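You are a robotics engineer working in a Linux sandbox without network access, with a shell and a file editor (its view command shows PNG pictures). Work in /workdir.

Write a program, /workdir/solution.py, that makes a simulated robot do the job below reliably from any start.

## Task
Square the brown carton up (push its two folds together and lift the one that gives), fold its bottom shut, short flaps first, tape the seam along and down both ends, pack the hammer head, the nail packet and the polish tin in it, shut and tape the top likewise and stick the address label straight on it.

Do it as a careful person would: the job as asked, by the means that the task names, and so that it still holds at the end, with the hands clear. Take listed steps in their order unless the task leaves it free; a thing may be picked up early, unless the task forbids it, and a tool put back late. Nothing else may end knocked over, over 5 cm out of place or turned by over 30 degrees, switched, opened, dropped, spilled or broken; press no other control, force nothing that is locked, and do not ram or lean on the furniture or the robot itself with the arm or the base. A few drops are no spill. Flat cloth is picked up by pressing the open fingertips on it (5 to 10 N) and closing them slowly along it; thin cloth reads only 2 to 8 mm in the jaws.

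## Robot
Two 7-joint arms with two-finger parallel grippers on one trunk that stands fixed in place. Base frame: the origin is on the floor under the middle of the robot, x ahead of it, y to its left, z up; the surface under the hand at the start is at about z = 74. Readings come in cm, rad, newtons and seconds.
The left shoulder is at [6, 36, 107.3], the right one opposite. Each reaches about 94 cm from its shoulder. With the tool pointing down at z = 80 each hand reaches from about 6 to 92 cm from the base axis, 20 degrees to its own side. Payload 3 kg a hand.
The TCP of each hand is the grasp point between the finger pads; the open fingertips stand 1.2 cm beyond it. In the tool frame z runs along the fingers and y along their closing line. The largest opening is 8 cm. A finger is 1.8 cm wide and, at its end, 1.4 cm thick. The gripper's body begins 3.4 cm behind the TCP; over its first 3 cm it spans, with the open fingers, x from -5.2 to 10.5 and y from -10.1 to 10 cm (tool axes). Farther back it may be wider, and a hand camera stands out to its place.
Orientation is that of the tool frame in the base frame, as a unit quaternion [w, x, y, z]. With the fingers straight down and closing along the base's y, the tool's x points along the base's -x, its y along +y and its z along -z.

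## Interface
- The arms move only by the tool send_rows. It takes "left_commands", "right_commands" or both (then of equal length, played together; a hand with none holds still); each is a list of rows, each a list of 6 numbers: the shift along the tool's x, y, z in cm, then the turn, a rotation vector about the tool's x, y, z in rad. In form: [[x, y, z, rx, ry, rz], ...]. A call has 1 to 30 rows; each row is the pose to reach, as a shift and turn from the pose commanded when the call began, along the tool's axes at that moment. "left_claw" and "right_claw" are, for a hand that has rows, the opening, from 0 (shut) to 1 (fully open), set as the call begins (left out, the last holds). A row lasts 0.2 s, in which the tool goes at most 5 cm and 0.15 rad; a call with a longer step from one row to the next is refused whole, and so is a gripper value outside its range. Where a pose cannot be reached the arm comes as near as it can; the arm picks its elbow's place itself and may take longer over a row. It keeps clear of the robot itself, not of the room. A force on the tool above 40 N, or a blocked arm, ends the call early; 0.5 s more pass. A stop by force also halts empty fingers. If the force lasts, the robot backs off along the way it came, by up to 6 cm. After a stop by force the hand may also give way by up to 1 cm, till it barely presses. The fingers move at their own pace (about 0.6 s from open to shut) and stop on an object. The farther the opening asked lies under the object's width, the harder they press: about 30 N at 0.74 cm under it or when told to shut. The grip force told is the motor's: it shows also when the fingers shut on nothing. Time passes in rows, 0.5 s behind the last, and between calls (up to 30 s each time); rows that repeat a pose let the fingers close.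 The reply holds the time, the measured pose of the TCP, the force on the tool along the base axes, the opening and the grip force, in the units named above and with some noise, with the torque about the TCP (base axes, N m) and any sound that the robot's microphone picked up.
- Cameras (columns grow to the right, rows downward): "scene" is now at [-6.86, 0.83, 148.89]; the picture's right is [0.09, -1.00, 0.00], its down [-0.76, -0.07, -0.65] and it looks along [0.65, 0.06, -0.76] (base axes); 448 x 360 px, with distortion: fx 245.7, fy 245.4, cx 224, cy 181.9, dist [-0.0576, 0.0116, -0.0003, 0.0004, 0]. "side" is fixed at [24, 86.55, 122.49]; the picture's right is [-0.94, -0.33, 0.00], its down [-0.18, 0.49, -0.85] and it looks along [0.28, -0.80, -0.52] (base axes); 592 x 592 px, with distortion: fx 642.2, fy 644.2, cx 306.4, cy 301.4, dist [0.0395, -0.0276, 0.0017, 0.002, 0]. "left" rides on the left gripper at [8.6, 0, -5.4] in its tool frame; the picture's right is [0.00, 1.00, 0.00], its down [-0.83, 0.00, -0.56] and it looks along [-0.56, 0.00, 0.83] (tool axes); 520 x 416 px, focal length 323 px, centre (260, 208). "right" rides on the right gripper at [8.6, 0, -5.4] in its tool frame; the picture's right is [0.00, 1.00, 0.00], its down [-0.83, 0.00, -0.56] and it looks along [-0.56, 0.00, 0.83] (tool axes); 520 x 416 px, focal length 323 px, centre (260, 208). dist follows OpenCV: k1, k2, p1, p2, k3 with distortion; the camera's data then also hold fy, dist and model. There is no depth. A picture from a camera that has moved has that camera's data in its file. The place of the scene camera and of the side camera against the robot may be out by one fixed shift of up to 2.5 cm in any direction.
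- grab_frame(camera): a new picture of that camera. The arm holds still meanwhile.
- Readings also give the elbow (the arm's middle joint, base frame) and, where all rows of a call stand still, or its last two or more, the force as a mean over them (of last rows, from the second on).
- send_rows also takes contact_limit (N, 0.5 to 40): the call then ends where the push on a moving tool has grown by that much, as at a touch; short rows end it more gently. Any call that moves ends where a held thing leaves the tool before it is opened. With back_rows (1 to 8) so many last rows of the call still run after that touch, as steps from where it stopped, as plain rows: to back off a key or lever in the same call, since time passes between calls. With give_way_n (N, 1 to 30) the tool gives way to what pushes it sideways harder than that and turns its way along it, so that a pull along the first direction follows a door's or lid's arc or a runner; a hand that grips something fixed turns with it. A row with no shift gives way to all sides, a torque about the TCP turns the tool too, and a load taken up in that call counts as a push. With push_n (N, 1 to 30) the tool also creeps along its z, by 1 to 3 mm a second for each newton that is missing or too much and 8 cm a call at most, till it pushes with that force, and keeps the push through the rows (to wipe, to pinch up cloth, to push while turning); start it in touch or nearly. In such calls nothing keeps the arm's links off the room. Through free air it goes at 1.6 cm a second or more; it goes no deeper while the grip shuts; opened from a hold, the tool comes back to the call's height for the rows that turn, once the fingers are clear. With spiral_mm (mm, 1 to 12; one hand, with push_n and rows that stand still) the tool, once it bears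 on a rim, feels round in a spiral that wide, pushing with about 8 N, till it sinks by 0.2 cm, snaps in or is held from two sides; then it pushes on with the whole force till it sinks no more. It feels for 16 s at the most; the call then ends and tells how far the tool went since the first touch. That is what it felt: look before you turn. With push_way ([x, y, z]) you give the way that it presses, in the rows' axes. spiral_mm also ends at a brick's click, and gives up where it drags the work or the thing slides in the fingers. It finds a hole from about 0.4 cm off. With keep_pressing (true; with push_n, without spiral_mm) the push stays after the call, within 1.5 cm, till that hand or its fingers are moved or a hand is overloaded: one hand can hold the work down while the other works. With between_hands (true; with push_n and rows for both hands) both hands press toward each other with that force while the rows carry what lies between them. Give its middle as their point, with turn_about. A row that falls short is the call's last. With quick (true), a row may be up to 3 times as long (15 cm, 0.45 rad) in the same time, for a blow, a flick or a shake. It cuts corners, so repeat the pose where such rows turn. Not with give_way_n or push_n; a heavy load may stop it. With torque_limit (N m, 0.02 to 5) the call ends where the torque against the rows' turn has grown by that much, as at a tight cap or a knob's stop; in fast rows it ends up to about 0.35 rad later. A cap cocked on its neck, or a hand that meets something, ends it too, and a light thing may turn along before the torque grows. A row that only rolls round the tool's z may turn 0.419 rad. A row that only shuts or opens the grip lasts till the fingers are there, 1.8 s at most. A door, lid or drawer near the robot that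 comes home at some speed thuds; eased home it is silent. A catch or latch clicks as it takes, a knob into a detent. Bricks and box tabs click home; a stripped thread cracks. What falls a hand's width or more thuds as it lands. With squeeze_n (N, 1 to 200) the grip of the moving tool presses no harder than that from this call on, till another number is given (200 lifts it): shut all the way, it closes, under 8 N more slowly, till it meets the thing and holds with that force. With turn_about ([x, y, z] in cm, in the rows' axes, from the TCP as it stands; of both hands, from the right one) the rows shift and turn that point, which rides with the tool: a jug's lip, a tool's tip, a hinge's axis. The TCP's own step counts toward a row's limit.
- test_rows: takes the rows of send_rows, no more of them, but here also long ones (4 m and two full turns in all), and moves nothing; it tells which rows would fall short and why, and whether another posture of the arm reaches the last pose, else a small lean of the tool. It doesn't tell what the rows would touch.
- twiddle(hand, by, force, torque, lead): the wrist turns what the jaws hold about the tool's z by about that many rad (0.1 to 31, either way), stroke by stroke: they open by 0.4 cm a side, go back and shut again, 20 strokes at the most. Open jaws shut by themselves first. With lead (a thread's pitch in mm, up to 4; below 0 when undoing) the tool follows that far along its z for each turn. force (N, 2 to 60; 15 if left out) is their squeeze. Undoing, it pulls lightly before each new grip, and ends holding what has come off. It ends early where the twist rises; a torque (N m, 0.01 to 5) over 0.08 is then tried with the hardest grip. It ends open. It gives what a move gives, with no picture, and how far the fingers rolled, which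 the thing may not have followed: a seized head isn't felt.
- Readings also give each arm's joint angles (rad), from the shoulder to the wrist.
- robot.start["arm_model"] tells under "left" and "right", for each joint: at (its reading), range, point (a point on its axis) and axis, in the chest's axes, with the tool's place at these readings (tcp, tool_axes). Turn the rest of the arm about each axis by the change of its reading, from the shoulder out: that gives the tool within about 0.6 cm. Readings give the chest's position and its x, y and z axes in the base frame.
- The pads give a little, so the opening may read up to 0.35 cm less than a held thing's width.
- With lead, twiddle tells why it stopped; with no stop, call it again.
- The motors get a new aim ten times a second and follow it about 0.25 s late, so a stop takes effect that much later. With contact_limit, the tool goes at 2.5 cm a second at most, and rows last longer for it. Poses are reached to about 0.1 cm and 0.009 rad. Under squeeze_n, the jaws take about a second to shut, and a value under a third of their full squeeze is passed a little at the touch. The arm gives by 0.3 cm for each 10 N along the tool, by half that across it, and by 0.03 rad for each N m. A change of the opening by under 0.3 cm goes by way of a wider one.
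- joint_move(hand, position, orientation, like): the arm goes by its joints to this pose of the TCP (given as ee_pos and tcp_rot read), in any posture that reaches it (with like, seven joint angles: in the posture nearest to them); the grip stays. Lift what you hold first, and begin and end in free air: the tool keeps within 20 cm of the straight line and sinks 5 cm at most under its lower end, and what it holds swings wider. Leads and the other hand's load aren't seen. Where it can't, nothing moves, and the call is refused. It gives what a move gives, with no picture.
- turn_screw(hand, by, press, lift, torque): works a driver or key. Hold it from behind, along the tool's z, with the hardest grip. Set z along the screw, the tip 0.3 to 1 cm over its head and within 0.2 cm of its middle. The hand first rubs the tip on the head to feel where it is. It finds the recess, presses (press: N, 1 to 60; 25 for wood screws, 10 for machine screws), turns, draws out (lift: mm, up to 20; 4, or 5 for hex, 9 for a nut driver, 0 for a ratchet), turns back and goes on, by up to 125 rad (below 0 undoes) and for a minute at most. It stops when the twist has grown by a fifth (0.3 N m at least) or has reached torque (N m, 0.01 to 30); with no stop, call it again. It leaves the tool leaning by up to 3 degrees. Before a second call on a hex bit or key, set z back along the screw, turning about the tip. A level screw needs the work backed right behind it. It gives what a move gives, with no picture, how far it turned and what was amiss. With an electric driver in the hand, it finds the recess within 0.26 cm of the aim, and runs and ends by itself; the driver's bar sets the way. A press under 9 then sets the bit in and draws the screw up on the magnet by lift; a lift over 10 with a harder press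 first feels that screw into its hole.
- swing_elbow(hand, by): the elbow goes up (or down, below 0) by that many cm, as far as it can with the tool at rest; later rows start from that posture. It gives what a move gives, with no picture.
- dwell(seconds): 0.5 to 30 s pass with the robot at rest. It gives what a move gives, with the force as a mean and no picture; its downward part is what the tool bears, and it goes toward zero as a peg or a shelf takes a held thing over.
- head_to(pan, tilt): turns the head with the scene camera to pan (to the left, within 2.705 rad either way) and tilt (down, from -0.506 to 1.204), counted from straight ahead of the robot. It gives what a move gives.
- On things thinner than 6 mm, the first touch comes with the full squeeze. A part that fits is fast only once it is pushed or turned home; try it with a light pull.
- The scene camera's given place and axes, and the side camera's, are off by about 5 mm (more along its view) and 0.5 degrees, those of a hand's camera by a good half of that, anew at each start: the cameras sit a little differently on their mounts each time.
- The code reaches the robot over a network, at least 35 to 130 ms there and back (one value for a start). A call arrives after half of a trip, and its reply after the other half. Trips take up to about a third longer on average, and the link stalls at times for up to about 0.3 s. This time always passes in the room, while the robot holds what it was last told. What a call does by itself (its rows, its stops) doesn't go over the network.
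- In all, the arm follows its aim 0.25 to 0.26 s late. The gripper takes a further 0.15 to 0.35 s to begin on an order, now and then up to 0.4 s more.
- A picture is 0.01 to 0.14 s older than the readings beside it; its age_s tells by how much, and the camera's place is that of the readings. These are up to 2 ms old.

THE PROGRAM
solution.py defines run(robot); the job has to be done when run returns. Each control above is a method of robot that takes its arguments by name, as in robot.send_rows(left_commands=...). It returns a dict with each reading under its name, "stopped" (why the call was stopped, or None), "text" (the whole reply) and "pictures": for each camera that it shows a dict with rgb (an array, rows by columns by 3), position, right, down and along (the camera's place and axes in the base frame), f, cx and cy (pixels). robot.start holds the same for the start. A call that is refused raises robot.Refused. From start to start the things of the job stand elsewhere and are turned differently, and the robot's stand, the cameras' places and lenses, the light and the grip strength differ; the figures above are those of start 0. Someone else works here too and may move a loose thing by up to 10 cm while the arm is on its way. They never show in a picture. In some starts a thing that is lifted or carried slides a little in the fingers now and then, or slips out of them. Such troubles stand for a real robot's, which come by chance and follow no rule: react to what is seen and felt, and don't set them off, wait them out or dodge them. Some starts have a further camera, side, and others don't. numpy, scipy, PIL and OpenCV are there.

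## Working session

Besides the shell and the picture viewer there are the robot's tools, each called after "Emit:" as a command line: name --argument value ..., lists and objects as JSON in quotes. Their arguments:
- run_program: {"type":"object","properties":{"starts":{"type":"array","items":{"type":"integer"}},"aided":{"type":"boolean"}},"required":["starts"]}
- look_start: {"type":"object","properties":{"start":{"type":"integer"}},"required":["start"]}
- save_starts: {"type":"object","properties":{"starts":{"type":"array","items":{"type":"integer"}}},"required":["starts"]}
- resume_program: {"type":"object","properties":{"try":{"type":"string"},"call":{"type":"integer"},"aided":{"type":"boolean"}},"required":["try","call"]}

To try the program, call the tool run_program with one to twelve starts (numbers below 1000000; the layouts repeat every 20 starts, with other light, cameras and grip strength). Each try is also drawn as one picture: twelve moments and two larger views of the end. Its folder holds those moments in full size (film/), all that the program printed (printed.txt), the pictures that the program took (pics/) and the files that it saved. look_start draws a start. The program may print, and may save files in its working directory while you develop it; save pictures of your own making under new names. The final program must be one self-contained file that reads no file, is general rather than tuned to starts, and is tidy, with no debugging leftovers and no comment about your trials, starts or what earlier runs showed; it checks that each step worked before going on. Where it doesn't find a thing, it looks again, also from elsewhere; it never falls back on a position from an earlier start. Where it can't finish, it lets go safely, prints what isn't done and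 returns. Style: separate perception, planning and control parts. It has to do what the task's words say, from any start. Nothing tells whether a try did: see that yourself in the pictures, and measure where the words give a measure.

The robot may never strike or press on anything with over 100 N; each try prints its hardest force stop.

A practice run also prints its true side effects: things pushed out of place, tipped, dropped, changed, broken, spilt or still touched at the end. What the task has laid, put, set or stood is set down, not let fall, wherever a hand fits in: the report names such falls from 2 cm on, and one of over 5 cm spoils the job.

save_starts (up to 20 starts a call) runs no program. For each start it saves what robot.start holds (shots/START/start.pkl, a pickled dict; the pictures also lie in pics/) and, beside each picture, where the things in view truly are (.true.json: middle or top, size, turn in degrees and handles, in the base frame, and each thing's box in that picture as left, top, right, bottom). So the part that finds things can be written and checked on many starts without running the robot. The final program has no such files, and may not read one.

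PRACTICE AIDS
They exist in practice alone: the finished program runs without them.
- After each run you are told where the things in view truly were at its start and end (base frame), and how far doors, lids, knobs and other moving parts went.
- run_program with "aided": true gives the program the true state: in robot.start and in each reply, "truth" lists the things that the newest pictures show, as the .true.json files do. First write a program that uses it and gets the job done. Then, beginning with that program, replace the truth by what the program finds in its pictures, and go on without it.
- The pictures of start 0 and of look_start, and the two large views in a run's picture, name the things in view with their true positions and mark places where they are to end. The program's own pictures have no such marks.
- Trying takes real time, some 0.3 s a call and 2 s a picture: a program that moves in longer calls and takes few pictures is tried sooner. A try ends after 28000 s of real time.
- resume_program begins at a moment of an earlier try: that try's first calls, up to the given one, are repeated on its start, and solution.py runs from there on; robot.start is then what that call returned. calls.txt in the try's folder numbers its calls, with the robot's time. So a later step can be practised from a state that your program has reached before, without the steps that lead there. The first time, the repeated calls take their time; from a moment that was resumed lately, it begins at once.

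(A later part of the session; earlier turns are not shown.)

```bash
cd /workdir && cat src/d_planning.py
```

```text
# ======================================================================================================
# Planning: poses in the carton's frame, unless a function says otherwise
# ======================================================================================================

LYING_PLACE, STANDING_PLACE = vec(0, -3, 0), vec(4, -3, 0)      # from where the carton lay flat
HEADROOM, CARRY_HEIGHT = 9.0, 15.0
SURVEY = ((48, 22, 46, 0, 10), (44, 30, 42, 55, 36), (66, 28, 45, 105, 25))     # x, y from the middle, z, heading, tilt
SECOND_SURVEY = ((44, 46, 44, 10, 14), (62, 42, 46, 20, 22), (40, 21, 50, 25, 22))
PACKING = {HAMMER: (3.5, 2.7, 0), PACKET: (3.3, -2.0, 0), TIN: (-4.0, -0.5, 180)}   # x, y and yaw of the hand


def viewpoint(eye, heading, tilt):
    """Pose that puts the hand's camera at eye, looking toward a heading at a tilt from the vertical."""
    axes = rot(EZ, heading) @ rot(EY, CAMERA_TILT - tilt) @ upright()
    return np.asarray(eye, float) - axes @ CAMERA_AT, axes


def survey_poses(x, aside, z, heading, tilt):
    return {hand: viewpoint((x, 6 + side * aside, z), -side * heading, tilt) for hand, side in SIDE.items()}


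def lookout_frame(site):
    return Frame(np.maximum(site.origin, (47, -np.inf, 0)))


def lookout_poses():
    """Two views from opposite corners that show all four walls."""
    return {hand: viewpoint(eye, bearing(-eye), 42) for hand, eye in (('left', vec(-9, 24, 37)), ('right', vec(13, -24, 37)))}


def end_viewpoint(stance, end):
    """The right hand's view of the far (1) or the near (-1) end."""
    eye = vec(21 * end, -17, stance.top + 19)
    return viewpoint(eye, bearing(END * end * EX - eye), 22 if end > 0 else 36)


def easiest_yaw(hand, pose):
    """The yaw at which the wrist is in the middle of its range, for a pose's place and tilt (base frame)."""
    return bearing(pose[0] - SHOULDER[hand]) - SIDE[hand] * np.interp(np.linalg.norm(tilt_and_yaw(pose[1])[0]), (20, 55), (43, -10))


def wrist_turn(hand, pose):
    return wrap(tilt_and_yaw(pose[1])[1] - easiest_yaw(hand, pose))


def travel_way(hand, start, goal, height):
    """Poses (base frame) up to a height, across with the wrist turning within its range, and down to the goal."""
    ends = [vec(*pose[0][:2], max(pose[0][2], height)) for pose in (start, goal)]
    tilts = [tilt_and_yaw(pose[1])[0] for pose in (start, goal)]
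    yaws = [easiest_yaw(hand, pose) + wrist_turn(hand, pose) for pose in (start, goal)]

    def blend(pair, share):
        return pair[0] + (pair[1] - pair[0]) * share

    return [(blend(ends, t), rot(blend(tilts, t), 1.0) @ upright(blend(yaws, t))) for t in (0, 1 / 3, 2 / 3, 1)] + [goal]


# ---- squaring up

OPENING = np.array([
    # wall angle, tilt of the lower wall, its shift, left lean, right lean, how far the fold lies up the right fingers, squeeze
    (7, 0, 0, 8, -4, 0.5, 0.72), (14, 0, 0, 8, -2, 0.6, 0.6), (24, 0, 0, 8, 0, 0.7, 0.28), (30, 0, 0, 8, 0, 0.75, 0.22), (32, 0, -7, 8, 0, 0.75, 0.2),
    (50, 0, -10, 25, 0, 0.75, 0.15), (65, 0, -10, 45, 0, 0.9, 0.1), (80, 0, -10, 48, 0, 2, 0.1),
    (100, 18, -10, 60, 0, 2, 0.1), (134, 38.4, -10, 73, 13, 2, 0.1)])
EASING = np.array([OPENING[-1], (101, 16, -10, 65, 5, 2, 0), (85, 10, -10, 60, 0, 2, 0)])


def fold_grip(gap, lift=0.0):
    """Fingertips at the flat carton's two folds, a gap from each."""
    return {'left': tip_at((0, FLAT_HALF + gap, 0.42 + lift), lean(-EY, 8, True), TIP_HALF),
            'right': tip_at((0, -FLAT_HALF - gap, 0.35 + lift), lean(EY, -4, False), -TIP_HALF)}


def opening_poses(angle, tilt, shift, left_lean, right_lean, lag, squeeze):
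    rise = angle - tilt
    along, normal = vec(0, -cos(rise), sin(rise)), vec(0, sin(rise), cos(rise))
    lower_fold = vec(0, FLAT_HALF - LENGTH + shift, 0.38)
    left_fold, right_fold = lower_fold + LENGTH * vec(0, cos(tilt), sin(tilt)), lower_fold + WIDTH * along
    raised = 2 * TIP_HALF * sin(min(left_lean, 48)) - np.interp(angle, (7, 24), (0.22, 0.05))
    on_wall = max((raised - CARD * cos(rise)) / sin(rise), 0) * along + CARD * normal
    return {'left': tip_at(left_fold + vec(0, on_wall[1] - squeeze, raised), lean(-EY, left_lean, True), TIP_HALF),
            'right': tip_at(right_fold + vec(0, squeeze - CARD * sin(rise), 0), lean(EY, right_lean, False), -TIP_HALF, TIP_REACH - lag)}


def opening_way(keys):
    moments = []
    for first, second in zip(keys, keys[1:]):
        count = int(max(np.abs(second - first)[[0, 2, 3]] / (2, 1, 4))) + 1
        moments += [opening_poses(*key) for key in np.linspace(first, second, count + 1)[1:]]
    return together(*moments)


# ---- turning the carton over between the hands

def standing_grip(share, gap):
    """Fingertips on the short walls, from the carton's middle, at a share of the quarter turn that stands it up."""
    turn = rot(EY, 90 * share)
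    return {hand: tip_at(turn @ vec(-1.8, side * (END + gap), 2.2), turn @ rot(EY, -43) @ lean(-side * EY, 58, True), TIP_HALF)
            for hand, side in SIDE.items()}


def overturning_grip(share, gap):
    """Fingertips on the long walls, from the carton's middle, at a share of the half turn; they roll on the walls to stay off the table."""
    turn, tilt = rot(EY, 180 * share), np.interp(share, (0, 0.2, 0.8, 1), (36, 72, 108, 128))
    edge = TIP_HALF * np.sign(tilt - 90)
    return {hand: tip_at(turn @ vec(0, side * (FLANK + gap), -1.3 - edge), turn @ lean(-side * EY, tilt, False), edge)
            for hand, side in SIDE.items()}


def held_at(frame, grip):
    return {hand: frame.pose(pose) for hand, pose in grip.items()}


def flap_pinch(height):
    """The left hand astride the long flap on its side."""
    return vec(0, WIDTH / 2 + CARD / 2, BOTTOM_UP.long_hinge + height), upright()


# ---- folding flaps; reach is the contact's distance from the hinge

def on_flap(hinge, outward, angle, reach, axes, corners, face=1):
    """Pose in which the foremost of some fingertip corners (tool frame) touches a flap's outer (1) or inner (-1) face."""
    along, normal = flap_axes(outward, angle)
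    corners = np.asarray(corners, float) @ axes.T
    depth = (CARD if face > 0 else 0) - face * (face * corners @ normal).min()
    return hinge + along * (reach - corners.mean(axis=0) @ along) + normal * depth, axes


TIP_EDGES = ((TIP_HALF, 0, TIP_REACH), (-TIP_HALF, 0, TIP_REACH))


def short_flap_poses(stance, angle, reach):
    """Each open hand folds a short flap with its inner finger: the bottom's with the seam across, the top's with it ahead."""
    poses = {}
    for hand, side in SIDE.items():
        outward, camera, tilt = (side * EX, side * EY, 5) if stance is UPRIGHT else (-side * EX, -EY, 15)
        axes = tool_axes(-outward * sin(tilt) - EZ * cos(tilt), camera)
        inner_tip = [(0, -np.sign(axes[:, 1] @ outward) * y, TIP_REACH) for y in (FULL_OPENING / 2, FULL_OPENING / 2 + FINGER)]
        poses[hand] = on_flap(outward * LENGTH / 2 + EZ * stance.short_hinge, outward, angle, reach, axes, inner_tip)
    return poses


def long_hinge(stance, side, x=0.0):
    return vec(x, side * WIDTH / 2, stance.long_hinge)


def long_flap_poses(stance, angle, reach):
    """Both hands fold the long flaps near the far end, which leaves room for the left hand to straddle the seam."""
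    return {hand: on_flap(long_hinge(stance, side, x), side * EY, angle, reach, lean(-side * EY, tilt, False), TIP_EDGES)
            for hand, side, x, tilt in (('left', 1, 2, 30), ('right', -1, 7.5, 45))}


def splaying_poses(angle, reach):
    tilt = np.interp(angle, (-120, -30), (10, 25))
    return {hand: on_flap(long_hinge(UPRIGHT, side), side * EY, angle, reach, lean(-side * EY, tilt, False), TIP_EDGES, -1)
            for hand, side in SIDE.items()}


def raising_poses(angle, reach):
    """The fingers wedge themselves under the spread flaps' edges and lean over as these rise."""
    tilt, upper_side = np.interp(angle, (-85, -40), (32, 55)), [(TIP_HALF, 0, TIP_REACH), (TIP_HALF, 0, TIP_REACH - 2)]
    return {hand: on_flap(long_hinge(UPRIGHT, side), side * EY, angle, reach, lean(-side * EY, tilt, True), upper_side)
            for hand, side in SIDE.items()}


def holding_pose(height):
    """The open left hand reaches over its spread flap, with a finger on each short top flap."""
    return tip_at((0, 3.6, UPRIGHT.short_hinge + height), lean(-EY, 18, False), TIP_HALF)


STRADDLE_OPENING = 6.4


def straddling_pose(stance, angle, reach):
    """The left hand folds its flap with the outer finger, so that the other finger comes down across the seam."""
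    return on_flap(long_hinge(stance, 1, -7), EY, angle, reach, lean(EX, 6, False), [(TIP_HALF, STRADDLE_OPENING / 2, TIP_REACH)])


def steadying_way(stance):
    """The left hand goes from astride the seam to a place on the lid beside the tape's way."""
    beside = tip_at((0, 5.6, stance.top), lean(-EY, 58, True), -TIP_HALF)
    astride = straddling_pose(stance, 90, 3.8)
    return [shifted(astride, by) for by in ((0, 0, 2), (0, 6, 2))] + [shifted(beside, by) for by in ((-6, 2, 2.5), (0, 0, 1.5), (0, 0, 0.4))]


# ---- taping

GUN_GRASP = (GUN_GRIP, upright())
ROLLER_IN_HAND = upright().T @ (ROLLER - GUN_GRIP)
FAR_TILT, TOP_TILT, EDGE_TILT, NEAR_TILT = 3.0, -5.0, -48.0, -68.0
TAPE_PRESSURE, MOST_GIVE = 5.3, 1.8


def roller_give(tilt):
    """How far (cm per N) the roller gives to an end wall: the wrist twists under the gun's lever."""
    return 0.03 + 0.12 * cos(tilt + 10) ** 2


def roller_pose(x, z, tilt, y=0.0):
    """Pose for the gun's roller at (x, y, z); at tilt 0 the gun hangs straight down, and above 0 its handle leans toward +x."""
    axes = rot(EY, tilt) @ tool_axes(EY, EZ)
    return vec(x, y, z) - axes @ ROLLER_IN_HAND, axes


def leg_end(stance):
    """Height at which the tape begins and ends; the two seams' legs do not meet."""
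    return stance.top - 4.4


def taping_keys(stance):
    """The outline of the roller's way as (x, z, tilt, y): in from the right, down the far end, over the top, down the near end, out."""
    x, top, low = END + ROLLER_RADIUS, stance.top, leg_end(stance)
    return [(x + 1.2, top + 4, FAR_TILT, -12), (x + 1.2, top + 2, FAR_TILT), (x + 1.2, low, FAR_TILT), (x, top + 1, TOP_TILT), (5, top + 1, TOP_TILT),
            (-END, top + 1, EDGE_TILT), (-x - 0.8, top, NEAR_TILT), (-x, low, NEAR_TILT), (-x - 1, low, -35),
            (-x - 2.5, low, -35), (-x - 2.5, top + 3, -30), (4, top + 4, -20, -4)]


def cutting_pose(wall, z, tilt):
    """The gun tipped up on the near wall, with whichever of roller and blade is foremost on it."""
    return roller_pose(wall - max(ROLLER_RADIUS, 2.55 * cos(tilt) + 1.05 * sin(tilt)), z, tilt)


# ---- labelling

LABEL_PLACE = vec(0, 3.7, UPRIGHT.top)
LABEL_PITCH, LABEL_ASIDE = 42.0, 1.2


def label_axes(pitch):
    """The left hand holding the label's end from behind and from the left, the label pointing along +x and down by a pitch."""
    return rot(EY, pitch) @ tool_axes(EX * cos(50) - EY * sin(50), -EY * cos(50) - EX * sin(50))


def label_scoop():
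    """In the feeder's frame: the open fingers around the label's end, and the shut ones with that end bent up."""
    along, normal = rot(EY, LABEL_PITCH) @ EX, rot(EY, LABEL_PITCH) @ EZ
    held = vec(LABEL_ON_FEEDER - 1.5, LABEL_ASIDE, FEEDER_TOP) - 2.86 * along
    return (held - 1.2 * normal + 0.65 * along, label_axes(LABEL_PITCH)), (held, label_axes(LABEL_PITCH))


def label_laying_pose(behind, above):
    """The left hand, behind and above the place of the label's far end."""
    return LABEL_PLACE + vec(4.5 - behind, LABEL_ASIDE, above), label_axes(45)


def label_pinning_pose(height):
    return tip_at(LABEL_PLACE + vec(3.1, -1.2, height), lean(EY, 25, False), TIP_HALF)


# ---- keeping clear

AMPLE_ROOM = 2.5


def cloud(parts, spacing=1.4):
    """Points that fill boxes whose sides run along the axes."""
    return np.vstack([box(*[np.linspace(low, high, 2 + int((high - low) / spacing)) for low, high in zip(part.min(axis=0), part.max(axis=0))])
                      for part in parts])


def hand_points(pose, opening):
    return pose[0] + cloud(hand_boxes(opening)) @ pose[1].T


def thinned(points):
    return np.unique(np.round(points / 0.7), axis=0) * 0.7


class Obstacles:
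    """Tells how far points keep from some parts."""

    def __init__(self, parts):
        self.faces = [np.unique(ConvexHull(part).equations.round(4), axis=0) for part in parts]

    def distances(self, points):
        nearest = np.full(points.shape[:-1], np.inf)
        for faces in self.faces:
            nearest = np.minimum(nearest, (points @ faces[:, :3].T + faces[:, 3]).max(axis=-1))
        return nearest

    def clearance(self, points):
        return self.distances(points).min()


def ease(arm, frames, way, obstacles):
    """For each frame, how easy a way given in it is for an arm's joints and its wrist: 1 is ample, below 0 it is impossible."""
    room, wrists = arm.rehearse(frames, way)
    gap = np.minimum(obstacles.distances(wrists), wrists[..., 2] - TABLE_HEIGHT).min(axis=0) - Arm.WRIST_RADIUS
    return np.minimum(room / 0.25, gap / AMPLE_ROOM)


def inside_table(table, point):
    return cv2.pointPolygonTest(table, tuple(map(float, point[:2])), True)


class Work:
    """A part of the job, in its own frame: the hands' ways, the space that they and their loads pass, and where the carton stands."""

    def __init__(self, moves, loads, footprint):
        self.ways = [(hand, [lookout_poses()[hand], (vec(0, 18 * SIDE[hand], 28), upright()), shifted(way[0], 10 * EZ), *way])
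                     for move in moves for hand, way in move.items()]
        points = np.vstack([hand_points(pose, 5) for move in moves for way in move.values() for pose in filled_in(way, 3.0, 0.2)] + loads)
        self.space = thinned(points[(points[:, 2] < 9.5) | (points[:, 0] > 10 + 0.5 * points[:, 2])])
        self.low_space = self.space[self.space[:, 2] < 4.5]
        self.footprint = footprint

    def room(self, frame, obstacles, table):
        support = min(inside_table(table, corner) for corner in frame.to_base(self.footprint))
        return min(obstacles.clearance(frame.to_base(self.space)), support + 1)

    def best_frame(self, arms, obstacles, table, yaws, cost):
        """Where the work has most room both on the table and in the joints; cost(frame) tells good places apart."""
        frames = [Frame(vec(x, y, TABLE_HEIGHT), yaw) for x in range(36, 66, 3) for y in range(-6, 22, 3) for yaw in yaws]
        for refined in (False, True):
            room = np.minimum([self.room(frame, obstacles, table) / AMPLE_ROOM for frame in frames], 1)
            frames, room = zip(*[pair for pair in zip(frames, room) if pair[1] > room.max() - 1])
            reach = np.minimum(np.min([ease(arms[hand], frames, way, obstacles) for hand, way in self.ways], axis=0), 1.5)
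            best = frames[np.argmax(np.minimum(room, reach) + 0.2 * (room + reach) - [cost(frame) for frame in frames])]
            if not refined:
                frames = [Frame(best.origin + (x, y, 0), best.yaw + turn) for x, y, turn in box(range(-2, 3), range(-2, 3), (-2.5, 0, 2.5))]
        return best


def squaring_work():
    """From the flat carton to its short bottom flaps."""
    lying, standing = Frame(LYING_PLACE + FLANK * EZ), Frame(STANDING_PLACE + BOTTOM_UP.middle * EZ)
    moves = [together(fold_grip(1.1), *[opening_poses(*key) for key in OPENING]),
             together(held_at(lying, standing_grip(0, 2)), held_at(standing, standing_grip(1, 1.5))),
             together(*[held_at(Frame(STANDING_PLACE, -90), short_flap_poses(BOTTOM_UP, *key)) for key in ((-15, 5.5), (90, 3.3), (165, 3.2))])]
    tube = box((-TUBE_HALF, TUBE_HALF + STANDING_PLACE[0]), (-END - 3, END - 3), (0, 10))
    return Work(moves, [cloud(FLAT.parts), cloud([tube, tube * (0.8, 1, 0.5) + (0, -5, 2)])], box((-7, 11.5), (-17, 17), (0,)))


def seam_work():
    """From the long bottom flaps to the label."""
    moves, loads = [], []
    gun = (cloud(GUN.bulk) - GUN_GRIP) @ upright()
    for stance in (BOTTOM_UP, UPRIGHT):
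        folding = together(*[long_flap_poses(stance, *key) for key in ((-45, 6), (93, 4))])
        taping = [roller_pose(*key) for key in taping_keys(stance)]
        folding['left'] += [long_flap_poses(stance, -10, 8)['left'], straddling_pose(stance, -10, 8), *steadying_way(stance)]
        moves += [folding, {'right': taping}]
        loads += [position + gun @ axes.T for position, axes in taping]
    moves += [together(*[held_at(Frame(height * EZ), overturning_grip(*key)) for height, *key in (
                  (BOTTOM_UP.middle, 0, 1.5), (17.5, 0, 0), (17.5, 0.2, 0), (17, 0.5, 0), (16, 0.8, 0), (15, 1, 0), (UPRIGHT.middle, 1, 1))]),
              together(*[splaying_poses(*key) for key in ((10, 6), (-50, 4.2), (-110, 4.2), (-155, 4.2))]),
              together(*[raising_poses(*key) for key in ((-97, 7.8), (-97, 6.4), (-50, 6), (10, 5.5))]),
              together(*[short_flap_poses(UPRIGHT, *key) for key in ((-15, 5.5), (30, 4.5), (90, 3.3), (140, 3.2))]),
              {'left': [label_laying_pose(5.9, 8), label_laying_pose(7.8, 3.5)]}]
    loads += [cloud([box((-END, END), (-FLANK - 3, FLANK + 3), (0, 3)), box((-END, END), (-FLANK - FLAP, FLANK + FLAP), (5, 9))])]
    return Work(moves, loads, box((-END, END), (-FLANK, FLANK), (0,)))


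def plan_slide(start, goal, fixed, loose, table):
    """Frames that take the flat carton to a goal: straight, or by way of a place with room to turn it."""
    outline = cloud([box((-TUBE_HALF, TUBE_HALF), (y,), (1,)) for y in (-FLAT_HALF, FLAT_HALF)]
                    + [box((x,), (-FLAT_HALF, FLAT_HALF), (1,)) for x in (-TUBE_HALF, TUBE_HALF)])
    hindrances = ((10, Obstacles(fixed)), (1, Obstacles(loose)))

    def frames(stops):
        return [first.toward(second, share) for first, second in zip(stops, stops[1:])
                for share in np.linspace(0, 1, 2 + int(first.gap(second) + abs(second.yaw - first.yaw) / 3))[1:]]

    def cost(way):
        return sum(0.05 + max(0, 6 - inside_table(table, frame.origin)) ** 2
                   + sum(weight * max(0, 2 - obstacles.clearance(frame.to_base(outline))) ** 2 for weight, obstacles in hindrances) for frame in way)

    turning_places = [goal.origin + (x, y, 0) for x in range(-6, 9, 2) for y in range(-8, 9, 2)]
    way = min([frames([start, goal])] + [frames([start, Frame(place, start.yaw), Frame(place, goal.yaw), goal]) for place in turning_places], key=cost)
    return way, np.vstack([frame.to_base(cloud(FLAT.parts, 2.0)) for frame in way])


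def sliding_poses(turn, height):
    """Both hands on the flat carton, placed so that they keep side by side while it turns."""
    line = BASE.moved(turn=turn / 2)
    return {hand: line.pose(tip_at((0, side * 9, height), upright(-side * 90))) for hand, side in SIDE.items()}


def grasp_opening(item):
    return min(item.size[1] + 2.4, FULL_OPENING)


def plan_grasps(item, places, obstacles, arms):
    """For each place of an item, the hand and its pose (base frame) for lifting it there, or None where no hand gets at it."""
    turns, pose = range(0, 360, 30 if item is TIN else 180), (vec(0, 0, item.size[2] - 0.4), upright())
    frames, points = [place.moved(turn=turn) for place in places for turn in turns], hand_points(pose, grasp_opening(item))
    room = np.array([obstacles.clearance(frame.to_base(points)) for frame in frames])
    options = [[] for _ in places]
    for hand, arm in arms.items():
        reach = ease(arm, frames, [shifted(pose, 16 * EZ), pose], obstacles)
        for k in np.flatnonzero((room > 0.5) & (reach > 0.35)):
            merit = min(room[k], 1.5) + 0.5 * min(reach[k], 2) + 0.01 * SIDE[hand] * frames[k].origin[1]
            options[k // len(turns)].append((merit, hand, frames[k].pose(pose)))
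    return [max(found, key=lambda option: option[0])[1:] if found else None for found in options]


def dragging_holds(top, obstacles, arms):
    """Hands and poses (base frame) with the fingertips on a point, the upright and easy ones first."""
    frames, holds = [Frame(top, yaw) for yaw in range(0, 360, 30)], []
    for hand, degrees in itertools.product(SIDE, (0, 16, 30)):
        pose = tip_at((0, 0, 0), lean(EX, degrees, True), -TIP_HALF * (degrees > 0))
        reach = ease(arms[hand], frames, [shifted(pose, 14 * EZ), pose], obstacles)
        holds += [(degrees / 30 - min(easy, 2), hand, frame.pose(pose)) for frame, easy in zip(frames, reach) if easy > 0.35]
    return [hold[1:] for hold in sorted(holds, key=lambda hold: hold[0])]


def plan_drag(item, place, obstacles, table, arms, good):
    """The hand, its pose (base frame) and the shortest shift that drags an item to a place that good(places) accepts, or None."""
    def room(points, shift):
        return min(obstacles.clearance(points + step) for step in np.linspace(0, 1, 2 + int(np.linalg.norm(shift) / 2))[:, None] * shift)

    body, top = place.to_base(cloud(item.parts)), place.to_base((0, 0, item.size[2]))
    needed, holds = min(obstacles.clearance(body), 1.0) - 0.05, dragging_holds(top, obstacles, arms)
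    shifts = [distance * vec(cos(heading), sin(heading), 0) for distance in range(3, 27, 2) for heading in range(0, 360, 15)]
    shifts = [shift for shift in shifts if inside_table(table, top + shift) > 5 and room(body, shift) > needed]
    for shift in itertools.compress(shifts, shifts and good([Frame(place.origin + shift, place.yaw) for shift in shifts])):
        for hand, pose in holds:
            if room(hand_points(pose, 0), shift) > 0.7 and ease(arms[hand], [BASE], [pose, shifted(pose, shift)], obstacles)[0] > 0.35:
                return hand, pose, shift
    return None
```

```bash
cd /workdir && cat src/e_control.py src/dev.py build.py tmp/dry.py
```

```text
# ======================================================================================================
# Control
# ======================================================================================================

class Trouble(Exception):
    """A step did not go as planned."""


class Hands:
    """Moves the two hands along lists of poses and keeps track of what they were last told."""

    ROWS_PER_CALL = 30
    STIFFNESS = 33.0        # N for each cm that a hand gives
    TWIST = 0.03            # rad that it gives for each N m

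    def __init__(self, robot):
        self.robot = robot
        self.reading = robot.start
        self.aim = {hand: self.pose(hand) for hand in SIDE}

    def pose(self, hand):
        w, x, y, z = self.reading[hand + '_tcp_rot']
        return vec(*self.reading[hand + '_ee_pos']), Rotation.from_quat([x, y, z, w]).as_matrix()

    def force(self, hand):
        return vec(*self.reading[hand + '_ft_force'])

    def load(self, *hands):
        return max(np.linalg.norm(self.force(hand)) for hand in hands)

    def width(self, hand):
        return self.reading[hand + '_grip_width']

    def heard(self, sound):
        return any(sound in line for line in self.reading['text'].splitlines() if line.startswith('heard'))

    def view(self, hand):
        return View.of(hand, self.robot.grab_frame(camera=hand)['pictures'][hand])

    def wait(self, seconds):
        self._order('dwell', seconds=seconds)

    def unloaded_pose(self, hand):
        """The measured pose less what the hand gives under its load."""
        position, axes = self.pose(hand)
        if self.load(hand) < 2.5:
            return position, axes
        twist = Rotation.from_rotvec(-self.TWIST * vec(*self.reading[hand + '_ft_torque'])).as_matrix()
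        return position - self.force(hand) / self.STIFFNESS, twist @ axes

    def move(self, frame=BASE, step=4.5, swing=0.14, hold=1, opening=None, limits=None, **ways):
        """Move hands together through their poses (left=[...], right=[...]), given in a frame.

        step (cm) and swing (rad) bound a row, hold rows end the move, opening (cm) is set as it begins and limits go
        to send_rows. Returns whether a contact limit ended the move; any other stop raises Trouble.
        """
        limits = limits or {}
        paths = self._paths({hand: [frame.pose(pose) for pose in way] for hand, way in ways.items()}, step, swing, hold)
        claws = {} if opening is None else {hand + '_claw': float(np.clip(opening / FULL_OPENING, 0, 1)) for hand in ways}
        for first in range(0, len(next(iter(paths.values()))), self.ROWS_PER_CALL):
            part = {hand: path[first:first + self.ROWS_PER_CALL] for hand, path in paths.items()}
            rows = {hand + '_commands': self._rows(hand, poses) for hand, poses in part.items()}
            self._order('send_rows', **rows, **claws, **limits)
            stopped = self.reading['stopped']
            strayed = [hand for hand, poses in part.items() if not self._arrive(hand, poses[-1], limits.get('push_way'))]
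            if stopped and 'contact_limit' in limits and 'as much as was asked' in self.reading['text']:
                return True
            if stopped or strayed:
                raise Trouble(f'a move was stopped ({stopped})' if stopped else f'the {strayed[0]} hand fell short')
        return False

    def go(self, hand, *poses, **options):
        return self.move(**options, **{hand: poses})

    def shift(self, hand, *offsets, frame=BASE, **options):
        """Move one hand by offsets from its aim, along a frame's axes."""
        return self.go(hand, *[shifted(self.aim[hand], frame.axes @ offset) for offset in offsets], **options)

    def travel(self, height, frame=BASE, opening=None, hold=1, **goals):
        """Bring hands to their goals by way of a height (base frame)."""
        self.move(opening=opening, hold=hold, **{hand: travel_way(hand, self.aim[hand], frame.pose(goal), height) for hand, goal in goals.items()})

    def grip(self, hand, opening, rows=5):
        self.go(hand, opening=opening, hold=rows)

    def touch(self, hand, pose, force, frame=BASE, step=0.4):
        """Move toward a pose until the hand meets something; returns whether it did."""
        return self.go(hand, pose, frame=frame, step=step, limits={'contact_limit': force})

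    def push(self, force, way=-EZ, frame=BASE, keep=False, hold=5, step=0.6, swing=0.05, **ways):
        """Go through poses, or stand, while pressing with a force; way is along the frame's axes."""
        limits = {'push_n': force, 'push_way': (self.aim[next(iter(ways))][1].T @ frame.axes @ way).tolist()}
        self.move(frame, step, swing, hold, limits={**limits, 'keep_pressing': True} if keep else limits, **ways)

    def unwind(self, hand):
        """Bring an arm that stands in free air back to an easy posture if it has wound itself up."""
        joints = vec(*self.reading[hand + '_joint angles'])
        if np.abs(joints[[2, 4]]).max() > 0.5:
            position, axes = self.aim[hand]
            x, y, z, w = Rotation.from_matrix(axes).as_quat().tolist()
            with contextlib.suppress(Trouble):
                self._order('joint_move', hand=hand, position=position.tolist(), orientation=[w, x, y, z], like=Arm.EASY.tolist())
            self.aim[hand] = self.pose(hand)

    def _order(self, control, **arguments):
        try:
            self.reading = getattr(self.robot, control)(**arguments)
        except self.robot.Refused as refusal:
            raise Trouble(f'a move was refused ({refusal})') from refusal

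    def _paths(self, ways, step, swing, hold):
        paths = {hand: [] for hand in ways}
        last = {hand: self.aim[hand] for hand in ways}
        for k in range(max(len(way) for way in ways.values())):
            goal = {hand: way[k] if k < len(way) else last[hand] for hand, way in ways.items()}
            count = max(steps_needed(last[hand], goal[hand], step, swing) for hand in ways)
            for hand in ways:
                paths[hand] += [between(last[hand], goal[hand], share) for share in np.linspace(0, 1, count + 1)[1:]]
            last = goal
        return {hand: path + [last[hand]] * hold for hand, path in paths.items()}

    def _rows(self, hand, poses):
        position, axes = self.aim[hand]
        return [(axes.T @ (p - position)).tolist() + rotation_between(axes, r).tolist() for p, r in poses]

    def _arrive(self, hand, goal, push_way):
        """Bring the aim up to date after a call; returns whether the hand came to its goal."""
        position, axes = self.unloaded_pose(hand)
        if push_way is not None:
            way = self.aim[hand][1] @ push_way
            goal = shifted(goal, way * (way @ (position - goal[0])))
        load = self.load(hand)
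        arrived = (np.linalg.norm(position - goal[0]) < 0.9 + 0.03 * load
                   and np.linalg.norm(rotation_between(axes, goal[1])) < 0.06 + 0.003 * load)
        self.aim[hand] = goal if arrived and not self.reading['stopped'] else (position, axes)
        return arrived


# ---------------- dev harness (not part of the final file) ----------------
import pickle, base64, time, traceback, zlib
np.set_printoptions(precision=1, suppress=True, linewidth=200)
RANGE = np.array([[-2.9, -1.76, -2.9, 0.07, -2.9, -0.6, -3.6], [2.9, 1.76, 2.9, 3.07, 2.9, 3.1, 2.1]])
THINGS = {t.name: t for t in (HAMMER, PACKET, TIN, GUN, FEEDER, LABEL, LEAFLET, FLAT)}
def fs(f): return 'None' if f is None else '(%.1f,%.1f,%.1f)' % (*f.origin[:2], f.yaw)
class Tap:
    def __init__(s, robot, calls=0):
        s.r = robot; s.start = dict(robot.start); s.start.setdefault('pictures', {}); s.start.setdefault('arm_model', ARM_MODEL); s.Refused = robot.Refused; s.calls = calls; s.stage = '-'; s.f = open('log.txt', 'w')
        s.truth = {}; s.shots = []; s.now = {}; s.job = None
    def log(s, *a): print(*a, file=s.f, flush=True)
    def __getattr__(s, name):
        fn = getattr(s.r, name)
        def call(**k):
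            s.calls += 1
            try: rep = fn(**k)
            except Exception as e: s.log(s.calls, s.stage, name, 'REFUSED', e); raise
            if name == 'grab_frame':
                T = rep.get('truth') or []; T = T['things'] if isinstance(T, dict) else T
                s.now = {t['name']: t for t in T}; s.truth.update(s.now)
                s.shots.append(dict(call=s.calls, stage=s.stage, truth=s.now, state=pack_state(s.job))); pickle.dump(s.shots, open('shots.pkl', 'wb'))
                s.log(s.calls, s.stage, 'picture', k['camera']); return rep
            if 'left_ee_pos' not in rep: return rep
            notes = [l[:150] for l in rep['text'].split('\n') if not l.startswith(('time_s', 'left_', 'right_', 'chest', 'head pan', 'stops so far')) and 'joints allow' not in l]
            o = ''; K = s.job.carton.frame if s.job.carton else Frame(vec(0, 0, 74))
            for h in SIDE:
                if name == 'send_rows' and h + '_commands' not in k and np.linalg.norm(rep[h + '_ft_force']) < 2.5: continue
                q = np.array(rep[h + '_joint angles']); m = np.minimum(q - RANGE[0], RANGE[1] - q)
                o += ' %s%s F%s T%.2f w%.2f%s' % (h[0].upper(), K.to_local(rep[h + '_ee_pos']), K.axes.T @ rep[h + '_ft_force'], np.linalg.norm(rep[h + '_ft_torque']), rep[h + '_grip_width'], ' LIM%s' % q if m.min() < 0.12 else '')
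            s.log(s.calls, s.stage, name[:4], ''.join(x[0] for x in ('push_n', 'contact_limit') if x in k), o.replace('[ ', '[').replace('  ', ' '), rep['stopped'] or '', notes or '')
            return rep
        return call
    def angles(s):
        return ' '.join(sorted('%s=%.0f' % (''.join(w[0] for w in n.split()[2:]), t['now']) for n, t in s.truth.items() if 'now' in t))
    def true_carton(s):
        T = s.now
        for p, q in (('brown carton', 'brown carton back wall'), ('brown carton left wall', 'brown carton right wall')):
            if p in T and q in T:
                a, b = vec(*T[p]['centre']), vec(*T[q]['centre']); return '(%.1f,%.1f,%.1f)' % (*((a + b) / 2)[:2], wrap(bearing(a - b) + (90 if p == 'brown carton' else 0) + 45, 180) - 45)
def pack_state(j):
    f = lambda F: F and (F.origin.tolist(), float(F.yaw))
    if j.cameras is None: return None
    return dict(mounts={h: m.tolist() for h, m in j.cameras.mounts.items()}, colour={h: m.tolist() for h, m in j.cameras.table_colour.items()}, table=None if j.table is None else j.table.tolist(), site=f(j.site),
                places={t.name: f(F) for t, F in j.places.items()}, carton=j.carton and (f(j.carton.frame), [float(b) for b in j.carton.bends], j.carton.stance and j.carton.stance.middle))
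def unpack_state(j, S):
    f = lambda F: F and Frame(vec(*F[0]), F[1])
    j.cameras = Cameras.__new__(Cameras); j.cameras.mounts = {h: vec(*m) for h, m in S['mounts'].items()}; j.cameras.table_colour = {h: np.float32(m) for h, m in S['colour'].items()}
    j.table = S['table'] and np.float32(S['table']); j.site = f(S['site']); j.places = {THINGS[n]: f(F) for n, F in S['places'].items()}
    c = S['carton']; j.carton = c and Carton(f(c[0]), tuple(c[1]), {None: None, BOTTOM_UP.middle: BOTTOM_UP, UPRIGHT.middle: UPRIGHT}[c[2]])
class DevHands(Hands):
    def move(s, *a, **k):
        s.ROWS_PER_CALL = FILM[1] if s.robot.stage in FILM[0] and 'limits' not in k else 30
        return super().move(*a, **k)
    def _rows(s, hand, poses):
        if s.ROWS_PER_CALL < 30 and s.robot.calls != getattr(s, 'filmed', 0): s.robot.grab_frame(camera=FILM[2]); s.filmed = s.robot.calls
        return super()._rows(hand, poses)
    def _paths(s, ways, *a):
        paths = super()._paths(ways, *a); n = len(next(iter(paths.values()))); worst = 99; room = 99
        fixed = Obstacles([p for t, F in s.job.places.items() if t in (LEAFLET, FEEDER) for p in F.place(t.bulk)])
        for k in sorted(set(range(0, n, 3)) | {n - 1}):
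            P = {h: paths[h][k] if h in paths else s.aim[h] for h in SIDE}
            if np.linalg.norm(P['left'][0] - P['right'][0]) < 40:
                worst = min(worst, Obstacles([P['left'][0] + b @ P['left'][1].T for b in hand_boxes(s.width('left'))]).clearance(hand_points(P['right'], s.width('right'))))
            for h in paths: room = min(room, fixed.clearance(hand_points(P[h], s.width(h))))
        if worst < 3 or room < 1.5: s.robot.log('      near: hands %.1f fixed %.1f' % (worst, room))
        return paths
class DevJob(Job):
    def note(s, *a): s.tap.log('   NOTE', *a); print(*a)
    def find(s, thing, views, reach=None):
        r = super().find(thing, views, reach); T = [t for n, t in s.tap.truth.items() if n.endswith(thing.name)]
        s.tap.log('   found', thing.name, fs(r), [(t['centre'][:2], t['yaw'], t.get('tilt')) for t in T] if thing is not FLAT else ''); return r
    def persist(s, name, step, recover):
        def logged(f):
            def g():
                try: return f()
                except Trouble as trouble:
                    s.tap.log('   TROUBLE', str(trouble)[:200], [f.name for f in traceback.extract_tb(trouble.__traceback__)][1:]); print('call', s.tap.calls, end=' '); s.troubles += 1
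                    if s.troubles >= TRIES: print(name, str(trouble)[:200]); raise StopIteration
                    raise
            return g
        return super().persist(name, logged(step), logged(recover))
    troubles = 0
    def look_at_carton(s, *a):
        try: return super().look_at_carton(*a)
        finally: s.tap.log('   carton', fs(s.carton.frame), np.round(s.carton.bends), 'true', s.tap.true_carton(), s.tap.angles())
def run(robot):
    tap = Tap(robot, RESUME['call'] if RESUME else 0); job = tap.job = DevJob(tap); job.tap = tap; states = {}; job.hands = DevHands(tap); job.hands.job = job
    if RESUME: unpack_state(job, RESUME['state'])
    steps = job.steps()
    for k, (name, step) in enumerate(steps):
        if k < (RESUME['step'] if RESUME else 0) or k > LAST: continue
        tap.stage = 's%d' % k; tap.log('==', k, name, 'site', fs(job.site)); states[k] = dict(step=k, call=tap.calls, state=pack_state(job)); pickle.dump(states, open('states.pkl', 'wb'))
        try: job.persist(name, step, job.recover)
        except (StopIteration, Trouble): return
    states[k + 1] = dict(step=k + 1, call=tap.calls, state=pack_state(job)); pickle.dump(states, open('states.pkl', 'wb')); print('done', tap.calls)
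"""python build.py final | dev [tries=N] [last=K] [from=RUN:STEP]"""
import sys, glob, pickle
src = ''.join(open(f).read() for f in sorted(glob.glob('/workdir/src/[a-f]_*.py')))
if sys.argv[1] == 'dev':
    o = dict(a.split('=') for a in sys.argv[2:]); R = None
    if 'from' in o:
        run, step = o['from'].split(':'); R = pickle.load(open(glob.glob('/workdir/runs/%s*' % run)[0] + '/states.pkl', 'rb'))[int(step)]
        print('resume', glob.glob('/workdir/runs/%s*' % run)[0].split('/')[-1], 'call', R['call'])
    src += '\nARM_MODEL = %r\n' % pickle.load(open('/workdir/shots/0/start.pkl', 'rb'))['arm_model']
    src += open('/workdir/src/dev.py').read() + '\nTRIES, LAST, RESUME, FILM = %s, %s, %r, %r\n' % (o.get('tries', 1), o.get('last', 99), R, (o.get('film', '').split(','), int(o.get('rows', 8)), o.get('cam', 'scene')))
open('/workdir/solution.py', 'w').write(src); compile(src, 'solution.py', 'exec')
"""kinematic dry run of the Job with ideal perception: joint margins and clearances per step"""
exec(open('/workdir/tmp/post.py').read())
LAY=pickle.load(open('/workdir/tmp/layouts.pkl','rb')); S0=pickle.load(open('/workdir/shots/0/start.pkl','rb'))
TH={t.name:t for t in (HAMMER,PACKET,TIN,GUN,FEEDER,LEAFLET,FLAT)}
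def check(c,complaint): pass
def segdist(a,b,c,d):
    t=np.linspace(0,1,7)[:,None]; A=a+(b-a)*t; B=c+(d-c)*t; return np.linalg.norm(A[:,None]-B[None],axis=2).min()
class Bot: start=S0; Refused=ValueError
class DryHands(Hands):
    def __init__(s,robot):
        super().__init__(robot); s.q={h:vec(*S0[h+'_joint angles']) for h in SIDE}; s.w={h:8. for h in SIDE}; s.rec={}; s.tag=''; s.rows=0; s.clear=True; s.trace=[]
    def note(s,key,v,extra=''):
        r=s.rec.setdefault(s.tag,{})
        if v<r.get(key,(99,))[0]: r[key]=(v,extra,s.where())
    def where(s):
        f=sys._getframe()
        while f and not isinstance(f.f_locals.get('self'),Job): f=f.f_back
        if f.f_code.co_name in ('sweep','roll'): f=f.f_back
        return '%s:%d'%(f.f_code.co_name,f.f_lineno-f.f_code.co_firstlineno)
    def pose(s,h): return s.aim[h] if hasattr(s,'aim') else super().pose(h)
    def force(s,h): return s.job.carton.frame.axes@vec(5.2,0,0) if s.job.held and s.job.carton and s.job.roller()[2]<s.job.carton.stance.top else np.zeros(3)
    def width(s,h): return s.w[h]
    def heard(s,x): return 'cut' if abs(s.aim['right'][1][2,0])>cos(42) else ''
    def wait(s,t): s.rows+=t*5
    def view(s,h): return None
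    def unwind(s,h):
        s.q[h]=ik(h,*s.aim[h],Arm.EASY)[0] if s.job.always or np.abs(s.q[h][[2,4]]).max()>0.5 else s.q[h]
    def move(s,frame=BASE,step=4.5,swing=0.14,hold=1,opening=None,limits=None,**ways):
        W={h:[frame.pose(p) for p in w] for h,w in ways.items()}
        s.rows+=len(next(iter(s._paths(W,step,swing,hold).values())))+3
        paths=s._paths(W,3.0,0.12,1)
        for h in ways:
            if opening is not None: s.w[h]=opening
        fixed=Obstacles([p for t,F in s.job.places.items() if t in (LEAFLET,FEEDER) or t is GUN and not s.job.gunning for p in F.place(t.bulk)])
        for k in range(len(next(iter(paths.values())))):
            for h in paths:
                s.aim[h]=paths[h][k]; q=globals()['step'](h,s.q[h],s.aim[h],2); m=margin(q); s.note(h[0].upper(),m.min(),'j%d%s'%(m.argmin()+1,'+' if q[m.argmin()]>RG[m.argmin()].mean() else '-'))
                if m.min()<-0.4: q=ik(h,*s.aim[h],Arm.EASY)[0]
                s.q[h]=q; s.trace.append((s.tag,h,q))
            if s.clear and k%2==0:
                B={h:[s.aim[h][0]+b@s.aim[h][1].T for b in hand_boxes(s.w[h])] for h in SIDE}
                if np.linalg.norm(s.aim['left'][0]-s.aim['right'][0])<38: s.note('hands',Obstacles(B['left']).clearance(hand_points(s.aim['right'],s.w['right'])))
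                for h in paths: s.note('fixed',fixed.clearance(hand_points(s.aim[h],s.w[h])),h[0])
                if s.job.held and s.job.gunning: s.note('gun',fixed.clearance(s.aim['right'][0]+(cloud(GUN.bulk)-GUN_GRIP)@upright()@s.aim['right'][1].T))
                L={h:fkj(h,s.q[h])[3] for h in SIDE}; ch={h:[L[h][1],L[h][3],L[h][5],L[h][6],s.aim[h][0]-8*s.aim[h][1][:,2]] for h in SIDE}
                s.note('arms',min(segdist(a,b,c,d) for a,b in zip(ch['left'],ch['left'][1:]) for c,d in zip(ch['right'],ch['right'][1:]))-12)
                for h in paths: s.note('links',min(fixed.clearance(np.linspace(ch[h][1],ch[h][2],5)),fixed.clearance(np.array(ch[h][2:4])),ch[h][2][2]-74,ch[h][3][2]-74)-6,h[0])
        return False
class DryJob(Job):
    always=False; gunning=False
    def view(s,h): return None
    def survey(self):
        self.photograph(SURVEY); P=LAY[self.k]; d=P['d']
        self.places={TH[n]:Frame(vec(*P[n][0],74),P[n][1]) for n in TH}; self.table=np.float32(box((33.5+d[0],103+d[0]),(-50+d[1],66+d[1]),(0,))[[0,1,3,2],None,:2])
    def find_again(s,t,v): return s.places[t]
    def look_at_carton(self,*a): self.look_out(); return []
    def take(s,t,*a): s.gunning=t is GUN; super().take(t,*a)
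    def look_out(s): r=super().look_out(); s.gunning=False; return r
    def choose_site(s,*a): super().choose_site(*a); s.sites=getattr(s,'sites','')+fs(s.site)
    def drag(s,item,good): a=s.places[item]; super().drag(item,good); s.sites+=' drag %s %.0f '%(item.name,a.gap(s.places[item]))
def measure_tape(*a): return 1,(4,4)
def find_thing(*a): return Frame(np.zeros(3))
def dry(k,J=DryJob,clear=True,first=0,last=99):
    j=J(Bot); j.k=k; j.hands=DryHands(Bot); j.hands.job=j; j.hands.clear=clear
    for i,(n,st) in enumerate(j.steps()):
        if i>last or 0<i<first: continue
        j.hands.tag='s%d'%i
        try: st()
        except Exception as e: print('  EXC',n,repr(e)); break
    return j
LIMITS=dict(L=0.12,R=0.12,hands=1.0,fixed=1.0,gun=1.0,arms=0.5,links=0.5)
def report(j):
    print(j.k,LAY[j.k]['d'].round(),'site',j.sites,'t=%ds'%(j.hands.rows/5))
    for t,r in j.hands.rec.items():
        o=['%s %.2f %s %s'%(k,*v) for k,v in r.items() if v[0]<LIMITS[k]]
        if o: print('   ',t,' | '.join(o))
if __name__=='__main__':
    for k in map(int,sys.argv[1:]): report(dry(k))
```

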